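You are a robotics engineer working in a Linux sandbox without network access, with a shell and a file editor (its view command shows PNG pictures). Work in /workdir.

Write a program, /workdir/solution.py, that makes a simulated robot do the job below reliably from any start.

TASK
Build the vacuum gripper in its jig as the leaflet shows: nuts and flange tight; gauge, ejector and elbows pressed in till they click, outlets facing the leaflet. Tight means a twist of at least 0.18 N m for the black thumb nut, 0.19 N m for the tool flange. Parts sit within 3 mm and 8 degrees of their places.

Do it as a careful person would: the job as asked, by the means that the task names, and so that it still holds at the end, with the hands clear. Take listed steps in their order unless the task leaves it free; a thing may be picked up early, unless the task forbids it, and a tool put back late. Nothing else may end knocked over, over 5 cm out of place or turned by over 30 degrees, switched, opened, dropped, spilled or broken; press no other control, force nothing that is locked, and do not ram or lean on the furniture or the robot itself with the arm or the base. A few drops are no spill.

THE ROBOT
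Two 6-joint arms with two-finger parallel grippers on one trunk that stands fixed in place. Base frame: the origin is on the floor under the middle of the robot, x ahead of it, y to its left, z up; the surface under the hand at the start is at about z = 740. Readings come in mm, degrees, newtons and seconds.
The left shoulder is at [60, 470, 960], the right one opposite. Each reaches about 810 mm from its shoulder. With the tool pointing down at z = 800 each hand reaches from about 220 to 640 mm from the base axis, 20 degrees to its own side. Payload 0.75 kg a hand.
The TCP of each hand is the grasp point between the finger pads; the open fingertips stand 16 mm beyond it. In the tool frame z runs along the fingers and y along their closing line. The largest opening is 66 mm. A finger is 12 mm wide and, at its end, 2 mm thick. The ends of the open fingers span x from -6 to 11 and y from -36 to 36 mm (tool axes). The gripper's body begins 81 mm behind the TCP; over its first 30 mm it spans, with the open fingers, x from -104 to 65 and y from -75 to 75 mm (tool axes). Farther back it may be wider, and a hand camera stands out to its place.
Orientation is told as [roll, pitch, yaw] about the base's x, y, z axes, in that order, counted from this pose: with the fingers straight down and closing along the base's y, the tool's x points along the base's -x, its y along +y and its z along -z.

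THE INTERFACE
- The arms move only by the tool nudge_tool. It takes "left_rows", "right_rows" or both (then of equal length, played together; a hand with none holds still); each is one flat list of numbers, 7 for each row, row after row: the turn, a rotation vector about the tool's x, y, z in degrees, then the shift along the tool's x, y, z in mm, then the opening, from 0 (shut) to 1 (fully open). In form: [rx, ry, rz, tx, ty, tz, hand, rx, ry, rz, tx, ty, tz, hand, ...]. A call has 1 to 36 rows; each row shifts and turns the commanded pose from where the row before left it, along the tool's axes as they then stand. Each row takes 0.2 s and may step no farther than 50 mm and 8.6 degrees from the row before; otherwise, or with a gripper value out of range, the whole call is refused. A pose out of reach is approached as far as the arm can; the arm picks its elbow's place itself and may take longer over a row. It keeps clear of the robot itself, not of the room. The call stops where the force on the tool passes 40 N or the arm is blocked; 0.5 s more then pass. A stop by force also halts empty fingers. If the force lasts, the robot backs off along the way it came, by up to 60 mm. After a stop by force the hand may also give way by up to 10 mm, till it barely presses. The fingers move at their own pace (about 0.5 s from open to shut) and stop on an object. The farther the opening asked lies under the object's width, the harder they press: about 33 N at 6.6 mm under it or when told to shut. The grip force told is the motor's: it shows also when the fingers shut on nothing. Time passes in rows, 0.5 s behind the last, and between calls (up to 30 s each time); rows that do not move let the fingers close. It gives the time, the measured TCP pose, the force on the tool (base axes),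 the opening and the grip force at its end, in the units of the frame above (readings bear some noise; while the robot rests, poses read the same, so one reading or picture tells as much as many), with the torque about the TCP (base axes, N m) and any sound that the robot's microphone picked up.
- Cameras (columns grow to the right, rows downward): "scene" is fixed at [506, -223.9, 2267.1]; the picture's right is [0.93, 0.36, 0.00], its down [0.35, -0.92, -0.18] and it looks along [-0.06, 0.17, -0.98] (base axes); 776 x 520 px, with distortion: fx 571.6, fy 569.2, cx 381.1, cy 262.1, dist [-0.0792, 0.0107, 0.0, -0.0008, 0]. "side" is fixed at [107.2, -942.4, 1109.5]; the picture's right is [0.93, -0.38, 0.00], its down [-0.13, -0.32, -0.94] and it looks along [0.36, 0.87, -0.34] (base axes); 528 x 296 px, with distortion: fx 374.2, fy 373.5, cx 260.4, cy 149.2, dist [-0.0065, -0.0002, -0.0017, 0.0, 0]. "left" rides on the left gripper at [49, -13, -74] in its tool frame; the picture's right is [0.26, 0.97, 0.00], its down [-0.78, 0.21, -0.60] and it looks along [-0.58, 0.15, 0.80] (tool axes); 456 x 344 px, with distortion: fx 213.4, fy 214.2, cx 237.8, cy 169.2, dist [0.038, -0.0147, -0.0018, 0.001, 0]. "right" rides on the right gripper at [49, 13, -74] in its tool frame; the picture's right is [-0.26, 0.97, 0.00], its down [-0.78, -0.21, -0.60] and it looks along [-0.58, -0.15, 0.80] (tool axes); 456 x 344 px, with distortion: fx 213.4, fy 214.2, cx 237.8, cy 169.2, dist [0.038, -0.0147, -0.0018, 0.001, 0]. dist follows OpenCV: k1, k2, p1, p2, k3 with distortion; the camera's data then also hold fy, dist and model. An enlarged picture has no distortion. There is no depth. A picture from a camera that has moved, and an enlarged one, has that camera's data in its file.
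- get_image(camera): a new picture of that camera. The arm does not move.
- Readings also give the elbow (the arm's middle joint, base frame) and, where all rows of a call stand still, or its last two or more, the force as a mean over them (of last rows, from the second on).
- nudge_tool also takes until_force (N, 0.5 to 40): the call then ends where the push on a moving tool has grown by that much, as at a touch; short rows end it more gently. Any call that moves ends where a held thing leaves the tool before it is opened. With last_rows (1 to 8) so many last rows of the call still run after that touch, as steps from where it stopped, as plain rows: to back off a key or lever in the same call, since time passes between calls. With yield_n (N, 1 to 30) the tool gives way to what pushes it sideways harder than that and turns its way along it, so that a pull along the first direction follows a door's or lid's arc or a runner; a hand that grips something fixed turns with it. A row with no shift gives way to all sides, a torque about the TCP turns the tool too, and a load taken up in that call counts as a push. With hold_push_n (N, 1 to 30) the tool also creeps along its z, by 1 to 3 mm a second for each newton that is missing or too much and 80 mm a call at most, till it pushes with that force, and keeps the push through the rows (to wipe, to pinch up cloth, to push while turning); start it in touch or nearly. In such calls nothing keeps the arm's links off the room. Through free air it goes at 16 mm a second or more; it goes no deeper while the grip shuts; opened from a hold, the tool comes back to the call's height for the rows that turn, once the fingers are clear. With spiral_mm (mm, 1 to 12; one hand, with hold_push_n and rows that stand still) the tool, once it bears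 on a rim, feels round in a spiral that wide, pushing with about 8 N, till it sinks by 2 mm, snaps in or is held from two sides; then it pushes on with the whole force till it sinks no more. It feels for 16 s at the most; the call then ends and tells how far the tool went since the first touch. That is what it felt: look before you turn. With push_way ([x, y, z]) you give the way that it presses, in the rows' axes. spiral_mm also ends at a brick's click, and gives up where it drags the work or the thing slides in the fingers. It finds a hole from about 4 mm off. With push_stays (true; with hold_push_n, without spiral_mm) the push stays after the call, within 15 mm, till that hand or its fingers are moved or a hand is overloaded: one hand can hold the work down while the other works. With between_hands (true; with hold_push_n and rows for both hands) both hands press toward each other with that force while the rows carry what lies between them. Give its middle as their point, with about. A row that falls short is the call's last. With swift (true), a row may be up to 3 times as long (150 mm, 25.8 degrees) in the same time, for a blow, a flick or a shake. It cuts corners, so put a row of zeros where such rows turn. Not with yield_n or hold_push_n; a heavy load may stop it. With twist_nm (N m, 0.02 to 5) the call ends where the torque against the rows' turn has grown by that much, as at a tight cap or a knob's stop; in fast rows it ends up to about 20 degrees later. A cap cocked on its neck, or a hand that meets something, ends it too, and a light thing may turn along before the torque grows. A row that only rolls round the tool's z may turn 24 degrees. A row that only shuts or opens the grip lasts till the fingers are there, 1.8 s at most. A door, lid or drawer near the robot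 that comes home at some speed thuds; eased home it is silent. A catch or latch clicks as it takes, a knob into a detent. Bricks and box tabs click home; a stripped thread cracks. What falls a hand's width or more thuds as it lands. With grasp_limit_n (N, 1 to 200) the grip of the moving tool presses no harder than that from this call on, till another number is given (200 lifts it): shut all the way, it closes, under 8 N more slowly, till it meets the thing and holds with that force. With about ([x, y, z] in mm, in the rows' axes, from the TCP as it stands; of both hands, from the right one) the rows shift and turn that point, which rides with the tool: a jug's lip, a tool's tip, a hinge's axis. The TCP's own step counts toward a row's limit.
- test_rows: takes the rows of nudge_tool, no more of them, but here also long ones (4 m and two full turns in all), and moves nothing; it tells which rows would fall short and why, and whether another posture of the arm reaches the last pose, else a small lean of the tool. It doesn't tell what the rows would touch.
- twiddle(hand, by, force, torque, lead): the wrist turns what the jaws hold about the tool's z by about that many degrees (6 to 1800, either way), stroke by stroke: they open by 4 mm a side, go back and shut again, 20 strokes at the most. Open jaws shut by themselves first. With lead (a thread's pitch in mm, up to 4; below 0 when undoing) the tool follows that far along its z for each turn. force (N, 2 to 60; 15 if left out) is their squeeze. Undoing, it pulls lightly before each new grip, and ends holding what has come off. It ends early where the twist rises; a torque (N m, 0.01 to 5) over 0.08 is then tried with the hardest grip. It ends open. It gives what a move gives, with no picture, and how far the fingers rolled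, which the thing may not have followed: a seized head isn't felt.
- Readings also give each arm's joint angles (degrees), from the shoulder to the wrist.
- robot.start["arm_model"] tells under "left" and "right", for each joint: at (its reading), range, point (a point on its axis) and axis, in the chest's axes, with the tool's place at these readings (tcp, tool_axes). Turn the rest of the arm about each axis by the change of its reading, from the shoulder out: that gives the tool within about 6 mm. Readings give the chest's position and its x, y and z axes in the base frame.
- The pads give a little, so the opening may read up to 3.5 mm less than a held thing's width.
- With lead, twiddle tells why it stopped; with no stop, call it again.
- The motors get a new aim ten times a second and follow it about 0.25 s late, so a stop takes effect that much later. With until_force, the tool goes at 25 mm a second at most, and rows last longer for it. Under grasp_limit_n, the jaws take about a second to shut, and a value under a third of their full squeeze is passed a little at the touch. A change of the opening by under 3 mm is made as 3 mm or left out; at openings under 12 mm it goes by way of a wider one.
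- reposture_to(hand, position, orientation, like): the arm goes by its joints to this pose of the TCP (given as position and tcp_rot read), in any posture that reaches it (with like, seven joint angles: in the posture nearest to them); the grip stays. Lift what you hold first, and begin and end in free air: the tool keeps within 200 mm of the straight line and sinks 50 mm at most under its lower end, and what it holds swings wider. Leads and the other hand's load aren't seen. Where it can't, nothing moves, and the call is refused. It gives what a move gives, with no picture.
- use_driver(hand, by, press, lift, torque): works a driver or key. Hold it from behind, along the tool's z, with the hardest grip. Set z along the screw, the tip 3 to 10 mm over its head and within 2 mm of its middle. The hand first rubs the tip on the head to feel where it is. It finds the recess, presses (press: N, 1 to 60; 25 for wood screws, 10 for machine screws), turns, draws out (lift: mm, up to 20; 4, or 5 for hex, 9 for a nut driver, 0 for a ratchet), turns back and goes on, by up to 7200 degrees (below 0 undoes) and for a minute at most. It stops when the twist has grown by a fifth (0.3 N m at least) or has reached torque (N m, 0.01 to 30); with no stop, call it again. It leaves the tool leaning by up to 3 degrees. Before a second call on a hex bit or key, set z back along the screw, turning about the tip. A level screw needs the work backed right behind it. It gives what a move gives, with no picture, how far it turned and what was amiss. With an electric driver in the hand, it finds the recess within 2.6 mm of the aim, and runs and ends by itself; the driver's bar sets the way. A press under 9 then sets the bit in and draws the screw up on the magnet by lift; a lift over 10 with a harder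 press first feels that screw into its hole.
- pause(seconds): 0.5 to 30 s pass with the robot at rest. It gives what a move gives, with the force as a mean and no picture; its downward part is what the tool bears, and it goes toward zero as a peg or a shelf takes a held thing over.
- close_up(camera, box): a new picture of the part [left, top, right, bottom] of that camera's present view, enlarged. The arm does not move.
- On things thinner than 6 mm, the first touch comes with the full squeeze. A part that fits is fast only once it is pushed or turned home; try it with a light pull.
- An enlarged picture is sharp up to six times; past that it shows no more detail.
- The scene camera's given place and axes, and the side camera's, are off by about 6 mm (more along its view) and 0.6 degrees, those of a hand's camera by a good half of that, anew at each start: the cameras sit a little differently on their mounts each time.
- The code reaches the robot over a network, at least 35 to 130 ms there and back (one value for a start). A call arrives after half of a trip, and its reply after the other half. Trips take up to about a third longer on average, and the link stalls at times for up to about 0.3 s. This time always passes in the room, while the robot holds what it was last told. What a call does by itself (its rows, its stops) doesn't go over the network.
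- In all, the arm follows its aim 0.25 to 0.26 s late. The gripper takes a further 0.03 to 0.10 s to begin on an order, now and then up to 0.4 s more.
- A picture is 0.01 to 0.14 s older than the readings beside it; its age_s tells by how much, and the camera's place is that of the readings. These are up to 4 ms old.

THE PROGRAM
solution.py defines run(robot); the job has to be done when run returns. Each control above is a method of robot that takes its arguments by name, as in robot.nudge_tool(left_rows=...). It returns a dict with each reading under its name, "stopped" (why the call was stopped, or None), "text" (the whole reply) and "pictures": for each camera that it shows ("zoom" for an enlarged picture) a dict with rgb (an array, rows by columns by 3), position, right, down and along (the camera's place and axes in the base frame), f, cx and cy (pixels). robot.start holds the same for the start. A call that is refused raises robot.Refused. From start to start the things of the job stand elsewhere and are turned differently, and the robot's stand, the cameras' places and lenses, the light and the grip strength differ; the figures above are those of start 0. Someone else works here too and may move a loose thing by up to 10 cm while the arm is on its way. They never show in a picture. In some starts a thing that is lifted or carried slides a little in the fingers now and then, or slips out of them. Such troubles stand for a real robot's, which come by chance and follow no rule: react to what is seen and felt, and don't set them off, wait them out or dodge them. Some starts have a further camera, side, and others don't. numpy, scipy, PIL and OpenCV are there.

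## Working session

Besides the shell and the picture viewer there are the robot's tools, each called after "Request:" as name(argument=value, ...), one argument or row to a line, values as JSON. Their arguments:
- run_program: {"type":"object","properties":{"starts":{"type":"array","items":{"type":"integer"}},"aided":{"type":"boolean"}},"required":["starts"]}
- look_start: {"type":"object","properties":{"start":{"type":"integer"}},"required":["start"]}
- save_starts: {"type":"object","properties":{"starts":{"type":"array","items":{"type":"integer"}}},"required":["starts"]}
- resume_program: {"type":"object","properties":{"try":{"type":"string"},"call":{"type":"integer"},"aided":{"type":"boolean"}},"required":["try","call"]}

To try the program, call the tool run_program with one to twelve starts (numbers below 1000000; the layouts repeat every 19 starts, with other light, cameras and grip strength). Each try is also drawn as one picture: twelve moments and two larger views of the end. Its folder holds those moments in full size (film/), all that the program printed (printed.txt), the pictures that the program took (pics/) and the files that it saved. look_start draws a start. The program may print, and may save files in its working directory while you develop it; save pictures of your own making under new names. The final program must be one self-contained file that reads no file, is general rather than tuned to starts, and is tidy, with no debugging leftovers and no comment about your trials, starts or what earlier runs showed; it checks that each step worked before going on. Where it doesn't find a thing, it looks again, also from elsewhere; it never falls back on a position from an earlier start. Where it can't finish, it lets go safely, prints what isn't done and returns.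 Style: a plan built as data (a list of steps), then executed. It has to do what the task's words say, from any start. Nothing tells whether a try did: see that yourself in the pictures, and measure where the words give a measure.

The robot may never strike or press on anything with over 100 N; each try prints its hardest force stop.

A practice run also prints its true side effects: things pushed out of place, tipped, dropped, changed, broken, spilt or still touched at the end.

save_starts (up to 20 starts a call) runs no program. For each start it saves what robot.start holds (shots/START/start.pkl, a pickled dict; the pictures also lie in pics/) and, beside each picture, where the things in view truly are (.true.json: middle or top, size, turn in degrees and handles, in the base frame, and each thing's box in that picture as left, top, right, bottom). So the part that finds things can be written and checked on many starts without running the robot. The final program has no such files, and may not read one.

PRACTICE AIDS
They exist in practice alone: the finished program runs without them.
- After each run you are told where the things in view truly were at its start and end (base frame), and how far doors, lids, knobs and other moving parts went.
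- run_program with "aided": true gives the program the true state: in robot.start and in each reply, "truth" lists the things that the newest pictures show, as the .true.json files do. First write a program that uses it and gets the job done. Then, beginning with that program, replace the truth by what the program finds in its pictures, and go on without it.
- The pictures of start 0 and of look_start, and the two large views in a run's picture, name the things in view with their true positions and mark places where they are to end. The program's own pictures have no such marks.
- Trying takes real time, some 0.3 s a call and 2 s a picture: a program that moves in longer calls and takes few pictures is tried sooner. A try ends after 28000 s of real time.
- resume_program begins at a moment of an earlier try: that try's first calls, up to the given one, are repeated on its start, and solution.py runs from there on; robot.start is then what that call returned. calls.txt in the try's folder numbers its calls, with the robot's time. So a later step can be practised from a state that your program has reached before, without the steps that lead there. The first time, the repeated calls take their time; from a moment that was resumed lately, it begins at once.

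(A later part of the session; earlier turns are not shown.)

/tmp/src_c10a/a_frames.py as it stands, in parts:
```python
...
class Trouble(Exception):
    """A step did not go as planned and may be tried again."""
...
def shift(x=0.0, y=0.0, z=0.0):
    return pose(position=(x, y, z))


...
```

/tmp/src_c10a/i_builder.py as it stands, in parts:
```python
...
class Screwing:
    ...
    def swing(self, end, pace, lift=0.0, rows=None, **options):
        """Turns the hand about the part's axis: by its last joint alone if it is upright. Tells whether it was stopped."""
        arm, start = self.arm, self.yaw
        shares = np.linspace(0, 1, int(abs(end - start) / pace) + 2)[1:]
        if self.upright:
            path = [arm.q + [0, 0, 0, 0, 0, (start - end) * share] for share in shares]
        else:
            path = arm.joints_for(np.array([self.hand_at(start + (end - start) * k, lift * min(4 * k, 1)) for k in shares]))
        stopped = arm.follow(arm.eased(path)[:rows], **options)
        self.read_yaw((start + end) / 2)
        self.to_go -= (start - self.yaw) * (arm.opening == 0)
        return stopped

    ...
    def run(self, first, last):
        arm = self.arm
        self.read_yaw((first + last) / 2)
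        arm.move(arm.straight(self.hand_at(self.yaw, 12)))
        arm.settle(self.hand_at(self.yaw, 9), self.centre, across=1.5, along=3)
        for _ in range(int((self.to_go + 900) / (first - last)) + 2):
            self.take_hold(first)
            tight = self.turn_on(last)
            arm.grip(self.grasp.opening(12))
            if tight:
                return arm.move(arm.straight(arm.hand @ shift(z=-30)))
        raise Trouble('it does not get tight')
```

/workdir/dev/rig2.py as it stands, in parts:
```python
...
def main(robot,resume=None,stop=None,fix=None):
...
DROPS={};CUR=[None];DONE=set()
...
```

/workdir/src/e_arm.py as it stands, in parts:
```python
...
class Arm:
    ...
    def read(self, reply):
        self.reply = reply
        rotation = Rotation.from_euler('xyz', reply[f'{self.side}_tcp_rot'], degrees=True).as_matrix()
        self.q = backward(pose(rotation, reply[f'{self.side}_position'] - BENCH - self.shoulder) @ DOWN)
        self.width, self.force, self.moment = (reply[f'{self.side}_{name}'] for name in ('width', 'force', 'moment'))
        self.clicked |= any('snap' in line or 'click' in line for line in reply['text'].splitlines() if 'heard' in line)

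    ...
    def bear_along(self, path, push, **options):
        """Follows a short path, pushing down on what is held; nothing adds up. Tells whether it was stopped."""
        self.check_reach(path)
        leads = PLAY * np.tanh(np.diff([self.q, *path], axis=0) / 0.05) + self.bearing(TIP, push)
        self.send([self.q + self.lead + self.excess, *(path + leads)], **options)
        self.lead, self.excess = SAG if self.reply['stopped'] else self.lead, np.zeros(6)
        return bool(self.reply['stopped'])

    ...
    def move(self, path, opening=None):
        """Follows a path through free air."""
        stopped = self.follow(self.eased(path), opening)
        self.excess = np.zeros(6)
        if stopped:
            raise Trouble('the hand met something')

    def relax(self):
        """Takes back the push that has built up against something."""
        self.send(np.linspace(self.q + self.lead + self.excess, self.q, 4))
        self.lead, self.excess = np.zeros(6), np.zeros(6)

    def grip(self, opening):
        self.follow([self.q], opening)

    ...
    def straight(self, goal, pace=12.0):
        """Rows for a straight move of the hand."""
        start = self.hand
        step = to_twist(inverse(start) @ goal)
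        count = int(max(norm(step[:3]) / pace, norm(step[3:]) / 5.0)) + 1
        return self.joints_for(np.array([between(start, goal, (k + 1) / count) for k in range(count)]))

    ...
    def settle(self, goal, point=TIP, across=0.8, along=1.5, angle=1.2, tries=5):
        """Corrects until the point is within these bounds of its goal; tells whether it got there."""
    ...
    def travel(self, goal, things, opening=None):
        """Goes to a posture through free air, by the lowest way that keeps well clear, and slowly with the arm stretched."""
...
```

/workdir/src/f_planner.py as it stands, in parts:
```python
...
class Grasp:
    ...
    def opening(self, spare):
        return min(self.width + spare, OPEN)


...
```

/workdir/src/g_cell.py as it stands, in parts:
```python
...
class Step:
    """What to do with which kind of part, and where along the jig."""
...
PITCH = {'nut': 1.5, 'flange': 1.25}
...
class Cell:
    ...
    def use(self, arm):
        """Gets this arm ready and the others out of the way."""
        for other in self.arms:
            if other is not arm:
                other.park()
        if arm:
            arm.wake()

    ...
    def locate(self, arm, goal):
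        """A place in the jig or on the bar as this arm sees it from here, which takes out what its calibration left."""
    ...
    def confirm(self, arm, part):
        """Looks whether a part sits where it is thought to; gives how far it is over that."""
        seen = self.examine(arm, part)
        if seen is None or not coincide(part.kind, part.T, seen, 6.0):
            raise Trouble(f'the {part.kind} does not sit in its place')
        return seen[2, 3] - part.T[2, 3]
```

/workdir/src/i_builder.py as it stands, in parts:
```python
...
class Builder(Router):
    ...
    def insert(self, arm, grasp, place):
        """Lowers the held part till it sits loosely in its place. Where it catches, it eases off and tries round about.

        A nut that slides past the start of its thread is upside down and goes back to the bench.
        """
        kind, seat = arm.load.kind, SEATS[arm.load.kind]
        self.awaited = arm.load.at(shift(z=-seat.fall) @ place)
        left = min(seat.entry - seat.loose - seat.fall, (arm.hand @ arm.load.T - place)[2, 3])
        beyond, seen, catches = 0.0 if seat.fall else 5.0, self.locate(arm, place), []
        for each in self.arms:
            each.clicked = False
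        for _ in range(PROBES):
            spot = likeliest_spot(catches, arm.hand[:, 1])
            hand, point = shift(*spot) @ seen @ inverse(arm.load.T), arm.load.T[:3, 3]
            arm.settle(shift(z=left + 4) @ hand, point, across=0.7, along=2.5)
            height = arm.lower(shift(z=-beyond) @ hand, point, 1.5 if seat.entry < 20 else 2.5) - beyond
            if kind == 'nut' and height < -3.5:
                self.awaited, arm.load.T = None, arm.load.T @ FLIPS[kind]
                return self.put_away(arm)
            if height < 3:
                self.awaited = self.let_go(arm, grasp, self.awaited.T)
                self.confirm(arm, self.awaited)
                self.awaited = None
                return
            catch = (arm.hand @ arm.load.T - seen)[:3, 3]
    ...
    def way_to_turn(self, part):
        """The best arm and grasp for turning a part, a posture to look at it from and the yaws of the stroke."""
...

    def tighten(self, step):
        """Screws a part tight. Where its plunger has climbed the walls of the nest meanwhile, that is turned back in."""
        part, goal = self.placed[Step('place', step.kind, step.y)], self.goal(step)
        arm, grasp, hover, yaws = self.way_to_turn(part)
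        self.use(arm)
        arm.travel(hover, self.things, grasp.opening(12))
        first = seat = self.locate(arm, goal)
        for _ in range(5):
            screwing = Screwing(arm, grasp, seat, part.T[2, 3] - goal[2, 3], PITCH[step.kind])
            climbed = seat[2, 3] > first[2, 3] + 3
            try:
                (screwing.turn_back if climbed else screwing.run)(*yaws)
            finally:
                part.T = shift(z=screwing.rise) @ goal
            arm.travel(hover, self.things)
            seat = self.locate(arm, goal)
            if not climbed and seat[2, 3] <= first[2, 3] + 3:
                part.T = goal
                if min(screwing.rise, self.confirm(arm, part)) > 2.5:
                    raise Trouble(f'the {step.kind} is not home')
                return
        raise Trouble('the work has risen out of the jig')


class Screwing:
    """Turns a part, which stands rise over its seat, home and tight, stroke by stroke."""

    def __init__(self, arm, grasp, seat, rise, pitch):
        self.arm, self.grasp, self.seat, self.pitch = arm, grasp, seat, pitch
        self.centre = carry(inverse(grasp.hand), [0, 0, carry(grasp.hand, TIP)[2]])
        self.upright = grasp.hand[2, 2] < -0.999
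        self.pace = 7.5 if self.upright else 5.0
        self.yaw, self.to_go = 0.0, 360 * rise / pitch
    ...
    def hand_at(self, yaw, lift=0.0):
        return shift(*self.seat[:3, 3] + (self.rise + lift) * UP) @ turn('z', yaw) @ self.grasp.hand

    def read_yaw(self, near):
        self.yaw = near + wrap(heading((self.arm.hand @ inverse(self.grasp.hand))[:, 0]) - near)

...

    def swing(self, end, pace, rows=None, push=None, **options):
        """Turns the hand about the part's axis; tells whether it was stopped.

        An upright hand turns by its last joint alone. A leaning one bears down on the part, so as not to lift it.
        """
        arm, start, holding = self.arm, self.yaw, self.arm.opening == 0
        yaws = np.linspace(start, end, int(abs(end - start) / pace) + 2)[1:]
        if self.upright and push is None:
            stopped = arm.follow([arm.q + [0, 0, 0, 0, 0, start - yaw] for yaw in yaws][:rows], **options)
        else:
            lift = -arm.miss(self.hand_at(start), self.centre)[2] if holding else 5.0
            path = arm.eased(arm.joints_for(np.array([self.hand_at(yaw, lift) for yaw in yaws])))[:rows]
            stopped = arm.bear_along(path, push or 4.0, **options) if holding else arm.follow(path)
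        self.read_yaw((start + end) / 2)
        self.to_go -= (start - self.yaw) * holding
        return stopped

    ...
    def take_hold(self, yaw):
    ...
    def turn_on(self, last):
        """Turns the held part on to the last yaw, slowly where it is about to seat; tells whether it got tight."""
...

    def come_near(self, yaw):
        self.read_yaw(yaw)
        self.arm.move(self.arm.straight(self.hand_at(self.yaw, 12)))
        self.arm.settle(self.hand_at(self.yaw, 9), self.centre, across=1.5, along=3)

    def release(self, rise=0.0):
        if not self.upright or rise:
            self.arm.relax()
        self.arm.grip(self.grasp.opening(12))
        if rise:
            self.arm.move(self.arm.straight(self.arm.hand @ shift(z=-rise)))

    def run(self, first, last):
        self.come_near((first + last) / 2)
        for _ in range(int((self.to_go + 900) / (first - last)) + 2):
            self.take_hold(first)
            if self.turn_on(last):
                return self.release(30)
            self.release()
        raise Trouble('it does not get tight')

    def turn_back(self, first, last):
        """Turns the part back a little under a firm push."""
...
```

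```bash
cd /workdir; cp -r src /tmp/src_c11a; python3 - <<'E'
import sys; sys.path.insert(0,'dev')
from ed import *
s=open('src/i_builder.py').read()
a=s.index('    def tighten(self, step):'); b=s.index('class Screwing:')
s=s[:a]+'''    def tighten(self, step):
        part, goal = self.placed[Step('place', step.kind, step.y)], self.goal(step)
        arm, grasp, hover, yaws = self.way_to_turn(part)
        self.use(arm)
        arm.travel(hover, self.things, grasp.opening(12))
        seat = self.locate(arm, goal)
        screwing = Screwing(arm, grasp, seat, part.T[2, 3] - goal[2, 3], PITCH[step.kind])
        try:
            screwing.run(*yaws)
        finally:
            part.T = shift(z=screwing.rise) @ goal
        arm.travel(hover, self.things)
        if self.locate(arm, goal)[2, 3] > seat[2, 3] + 4:
            raise Trouble('the work has risen out of the jig')
        part.T = goal
        if min(screwing.rise, self.confirm(arm, part)) > 2.5:
            raise Trouble(f'the {step.kind} is not home')


'''+s[b:]
a=s.index('    def come_near(self, yaw):')
s=s[:a]+'''    def release(self):
        if not self.upright:
            self.arm.relax()
        self.arm.grip(self.grasp.opening(12))

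    def run(self, first, last):
        arm = self.arm
        self.read_yaw((first + last) / 2)
        arm.move(arm.straight(self.hand_at(self.yaw, 12)))
        arm.settle(self.hand_at(self.yaw, 9), self.centre, across=1.5, along=3)
        for _ in range(int((self.to_go + 900) / (first - last)) + 2):
            self.take_hold(first)
            if self.turn_on(last):
                arm.relax()
                arm.grip(self.grasp.opening(12))
                return arm.move(arm.straight(arm.hand @ shift(z=-30)))
            self.release()
        raise Trouble('it does not get tight')
'''
s=s.replace('''            if self.turn_on(last):
                arm.relax()
                arm.grip(self.grasp.opening(12))
                return arm.move(arm.straight(arm.hand @ shift(z=-30)))
            self.release()
''','''            tight = self.turn_on(last)
            if tight or not self.upright:
                arm.relax()
            arm.grip(self.grasp.opening(12))
            if tight:
                return arm.move(arm.straight(arm.hand @ shift(z=-30)))
''')
s=s.replace('''    def release(self):
        if not self.upright:
            self.arm.relax()
        self.arm.grip(self.grasp.opening(12))

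''','')
s=s.replace("def swing(self, end, pace, rows=None, push=None, **options):","def swing(self, end, pace, rows=None, **options):")
s=s.replace("if self.upright and push is None:","if self.upright:")
s=s.replace("arm.bear_along(path, push or 4.0, **options)","arm.bear_along(path, 4.0, **options)")
s=s.replace("0.0 if seat.fall else 5.0, self.locate","0.0 if seat.fall else 7.5, self.locate").replace("if kind == 'nut' and height < -3.5:","if kind == 'nut' and height < -4.5:")
open('src/i_builder.py','w').write(s)
E
cat src/g_cell.py; sed -n '/^class Screwing/,$p' src/i_builder.py | tail -25
```

```text
# ---------------------------------------------------------------------------- the plan

@dataclass(frozen=True)
class Step:
    """What to do with which kind of part, and where along the jig."""
    action: str
    kind: str = ''
    y: float = 0.0

    def __str__(self):
        return f'{self.action} the {self.kind} at {self.y:+.0f} mm' if self.kind else self.action.replace('_', ' ')


@dataclass(frozen=True)
class Seat:
    """The height of a part's place, how far over that the part enters it and sits loosely, and how far it is let fall."""
    height: float
    entry: float
    loose: float = 0.0
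    fall: float = 0.0


SEATS = {'plunger': Seat(8, 27), 'spring': Seat(36, 69, 0, 15), 'bar': Seat(68, 37), 'nut': Seat(88, 17, 9),
         'flange': Seat(76, 12, 5), 'gauge': Seat(76, 12, 1), 'ejector': Seat(76, 12, 1), 'elbow': Seat(76, 12, 1)}
PITCH = {'nut': 1.5, 'flange': 1.25}
INNER_FIRST = (-45, 45, -135, 135)
PLAN = [
    Step('look_round'), Step('make_room'),
    *(Step('place', 'plunger', y) for y in INNER_FIRST),
    *(Step('place', 'spring', y) for y in INNER_FIRST),
    Step('place', 'bar'),
    *(Step(action, 'nut', y) for y in INNER_FIRST for action in ('place', 'tighten')),
    Step('place', 'flange'), Step('tighten', 'flange'),
    *(Step(action, kind, y) for kind, y in (('gauge', 90), ('ejector', -90), ('elbow', 177), ('elbow', -177))
      for action in ('place', 'press')),
    Step('stand_back'),
]
PLACINGS = [step for step in PLAN if step.action == 'place']


# ---------------------------------------------------------------------------- knowing the bench

# But for a stem or a collar, these parts look the same upside down.
FLIPS = {kind: shift(z=z) @ turn('x', 180) @ shift(z=-z) for kind, z in (('ejector', 26), ('nut', 8))}


def coincide(kind, A, B, height=4.5):
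    """Whether two poses of a part are the same, as far as the cameras can tell."""
    off = to_twist(inverse(A) @ B)
    return norm(off[:2]) < 4 and abs(off[2]) < height and norm(np.r_[off[3:5], wrap(off[5], 360 / FOLDS[kind])]) < 9


class Cell:
    """The two arms and what is known about the things on the bench."""

    def __init__(self, robot):
        self.robot = robot
        self.arms = [Arm(robot, 'left'), Arm(robot, 'right')]
        self.jig, self.bench, self.near_edge = None, None, AREA[0][0]
        self.things, self.placed = [], {}

    def besides(self, *things):
        return [thing for thing in self.things if thing not in things]

    def loose(self, *kinds):
        return [thing for thing in self.besides(*self.placed.values()) if thing.kind in (kinds or COUNTS)]

    def goal(self, step):
        return self.jig.T @ shift(0, step.y, SEATS[step.kind].height)

    def foreseen(self, steps):
        """The parts of these steps, in their places."""
        return [self.placed.get(step) or Thing(step.kind, SHAPES[step.kind], self.goal(step)) for step in steps]

    def use(self, arm):
        """Gets this arm ready and the others out of the way."""
        for other in self.arms:
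            if other is not arm:
                other.park()
        if arm:
            arm.wake()

    def in_the_work(self, part):
        """Whether a part stands in a nest, on a rod or in a port."""
        x, y, z = carry(inverse(self.jig.T), part.T[:3, 3])
        over_place = any(step.kind == part.kind and np.hypot(x, y - step.y) < 8 for step in PLACINGS)
        return on_the_bar(part.T) or (over_place and z > 6 and tilt(part.T) < 15)

    def survey(self):
        """Maps the bench with the scene camera."""
        self.use(None)
        view = scan(self.robot)
        survey = Survey(view)
        self.jig = self.jig or find_large(view, 'jig', (-3, 0, 3), [])[0]
        kept = [*self.placed.values(), *filter(self.in_the_work, self.loose())]
        for thing in (self.jig, *kept):
            survey.accept(thing, 7)
        holder = find_large(view, 'holder', range(-12, 13, 4), survey.things)[0]
        survey.accept(holder, 7)
        wanted = {kind: count - sum(part.kind == kind for part in kept) for kind, count in COUNTS.items()}
        if wanted.pop('bar'):
            survey.accept(find_bar(view, survey.things)[0], 7)
        survey.accept(survey.find_leaflet(), 15)
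        self.things, self.bench = survey.things, survey.bench
        self.near_edge = AREA[0][1] - 2 * GRAIN * (np.flatnonzero(self.bench.any(1))[-1] + 3)
        for part in survey.find_parts(wanted):
            self.bed(part, view)

    def bed(self, part, view):
        """Corrects the pose of a part that lies on the jig or the holder, wholly or in part."""
        plates = [thing for thing in self.things if thing.kind in ('jig', 'holder')]
        for _ in range(2 if gap_between(part, plates, 1.0) < -0.5 else 0):
            part.T = bedded(part, plates)
            part.T = track([view], part, self.besides(part), (2, 2, 0.01, 2, 2, 5)).T

    def search(self, kind):
        """Looks for a part that the scene camera misses with the hand cameras, from several places."""
        for arm, swing in itertools.product(self.arms, (-60, -35, -10, 20)):
            self.use(arm)
            arm.travel(arm.tucked(swing * arm.sign), self.things, OPEN)
            whole = arm.look(self.scenery(arm), [(x, y, 0) for x in AREA[0] for y in AREA[1]])
            view = stitch([blanked(whole, [fingers(arm.hand, arm.width)])])
            survey = Survey(view, self.bench)
            for thing in self.things:
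                survey.accept(thing, 9)
            for part in survey.find_parts({kind: 1}):
                self.things.append(part)
                self.bed(part, view)
                return [part]
        raise Trouble(f'no {kind} was found')

    def calibrate(self, arm):
        self.use(arm)
        views = []
        for q in arm.viewpoints(self.jig, self.things, 10):
            arm.travel(q, self.things, OPEN)
            views.append(arm.look(self.scenery(arm)))
            arm.sight(views[-1], self.jig, self.besides(self.jig))
        arm.sight_fingers(views)

    def scenery(self, arm, *without):
        held = [arm.load.at(arm.hand @ arm.load.T)] if arm.load else []
        return [*self.besides(*without), *held, fingers(arm.hand, arm.width)]

    def measure(self, arm, part, search):
        """Measures a part at rest with the hand camera. It may be propped up on something."""
        margins = np.array([-search, search])[:, None, None] * [1, 1, 0]
        view, others = arm.look(self.scenery(arm), carry(part.T, part.shape.corners) + margins), self.scenery(arm, part)
        yaw, tip = 0.01 if is_round(part) else 8, 0.4 if tilt(part.T) < 3 else 3
        fit = track([view], part, others, (search / 2, search / 2, 0.7, tip, tip, yaw), search=search)
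        if part.kind == 'ejector':
            flipped = track([view], part.at(fit.T @ FLIPS['ejector']), others, (2, 2, 0.7, tip, tip, 3))
            fit = flipped if flipped.share > fit.share + 0.1 else fit
        if fit.share < 0.75:
            propped = track([view], part.at(fit.T), others, (5, 5, 4, 10, 10, yaw), reach=4)
            fit = propped if propped.share > fit.share + 0.12 else fit
        if fit.share < 0.45:
            self.things.remove(part)
            raise Trouble(f'the {part.kind} is not where it was')
        part.T = fit.T

    def inspect(self, arm, grasp):
        """Measures the part in the fingers."""
        if abs(arm.width + 1.4 - grasp.width) > 4.5:
            raise Trouble(f'the {arm.load.kind} is not held as planned')
        part = arm.load.at(arm.hand @ arm.load.T)
        view = arm.look(self.scenery(arm), carry(part.T, part.shape.corners))
        others, frame = [*self.things, fingers(arm.hand, arm.width)], arm.hand @ shift(*TIP)
        usual = 1.2, 0.5, 1.0, 3.0 if part.kind == 'bar' else 1.0, 1.5, 1.0
        fit = track([view], part, others, usual, frame)
        if fit.share < 0.75:
            slid = track([view], part, others, (5, 0.7, 5, 3, 10, 3), frame, search=10, reach=4)
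            slid = track([view], part.at(slid.T), others, usual, frame)
            fit = slid if slid.share > fit.share + 0.1 else fit
        if fit.share < 0.35:
            raise Trouble(f'the {part.kind} has moved in the fingers')
        arm.load.T = inverse(arm.hand) @ fit.T

    def locate(self, arm, goal):
        """A place in the jig or on the bar as this arm sees it from here, which takes out what its calibration left."""
        placed = list(self.placed.values())
        hosts = placed[8:] if len(placed) > 8 else [self.jig, *placed[:4]]
        work = Thing('work', Shape(*(solid.moved(thing.T) for thing in hosts for solid in thing.shape.solids)), np.eye(4))
        view = arm.look(self.scenery(arm))
        fit = track([view], work, self.scenery(arm, *hosts), (2.5, 2.5, 1.5, 0.5, 0.5, 0.5), shift(*goal[:3, 3]), reach=4)
        if fit.count > 40 and fit.share < 0.3:
            raise Trouble('the work does not stand in the jig')
        return fit.T @ goal if fit.share > 0.45 else goal

    def examine(self, arm, part, heights=(0,)):
        """The pose of a part that is thought to be in the work, maybe by these heights higher; None if it is not there."""
        goal = self.locate(arm, part.T)
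        guesses = [part.at(shift(z=height) @ goal) for height in heights]
        view = arm.look(self.scenery(arm), np.vstack([carry(guess.T, part.shape.corners) for guess in guesses]))
        others, spread = self.scenery(arm, part), (1, 1, 3, 1.5, 1.5, 0.01 if is_round(part) else 5)
        fits = [track([view], guess, others, spread, guess.T, reach=3) for guess in guesses]
        fit = max(fits, key=lambda fit: fit.share * (1.15 if fit is fits[0] else 1))
        return part.T @ inverse(goal) @ fit.T if fit.share > 0.45 else None

    def confirm(self, arm, part):
        """Looks whether a part sits where it is thought to; gives how far it is over that."""
        seen = self.examine(arm, part)
        if seen is None or not coincide(part.kind, part.T, seen, 6.0):
            raise Trouble(f'the {part.kind} does not sit in its place')
        return seen[2, 3] - part.T[2, 3]
        return False

    def draw_tight(self, last):
        """Turns on by small steps; tells whether the twist got well over what is asked, or kept somewhat over it."""
        for _ in range(min(int((self.yaw - last) / 3), 8)):
            self.swing(self.yaw - 3, self.pace)
            self.firm_steps += self.gain() > 0.22
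            if self.gain() > 0.29 or self.firm_steps > 12:
                return True
        return False

    def run(self, first, last):
        arm = self.arm
        self.read_yaw((first + last) / 2)
        arm.move(arm.straight(self.hand_at(self.yaw, 12)))
        arm.settle(self.hand_at(self.yaw, 9), self.centre, across=1.5, along=3)
        for _ in range(int((self.to_go + 900) / (first - last)) + 2):
            self.take_hold(first)
            tight = self.turn_on(last)
            if tight or not self.upright:
                arm.relax()
            arm.grip(self.grasp.opening(12))
            if tight:
                return arm.move(arm.straight(arm.hand @ shift(z=-30)))
        raise Trouble('it does not get tight')
```

```bash
cd /workdir
cat > solution.py <<'E'
import sys; sys.path.insert(0,'/workdir/dev')
from rig2 import *

DROPS.update({133:(13,15),138:(11,15,17),191:(11,13,17),136:(11,13,15,17)})

def run(robot): main(robot)
E
python3 -c "
import sys; sys.path.insert(0,'dev'); import dv; print(dv.Screwing)"
```

```text
<class 'dv.Screwing'>
```

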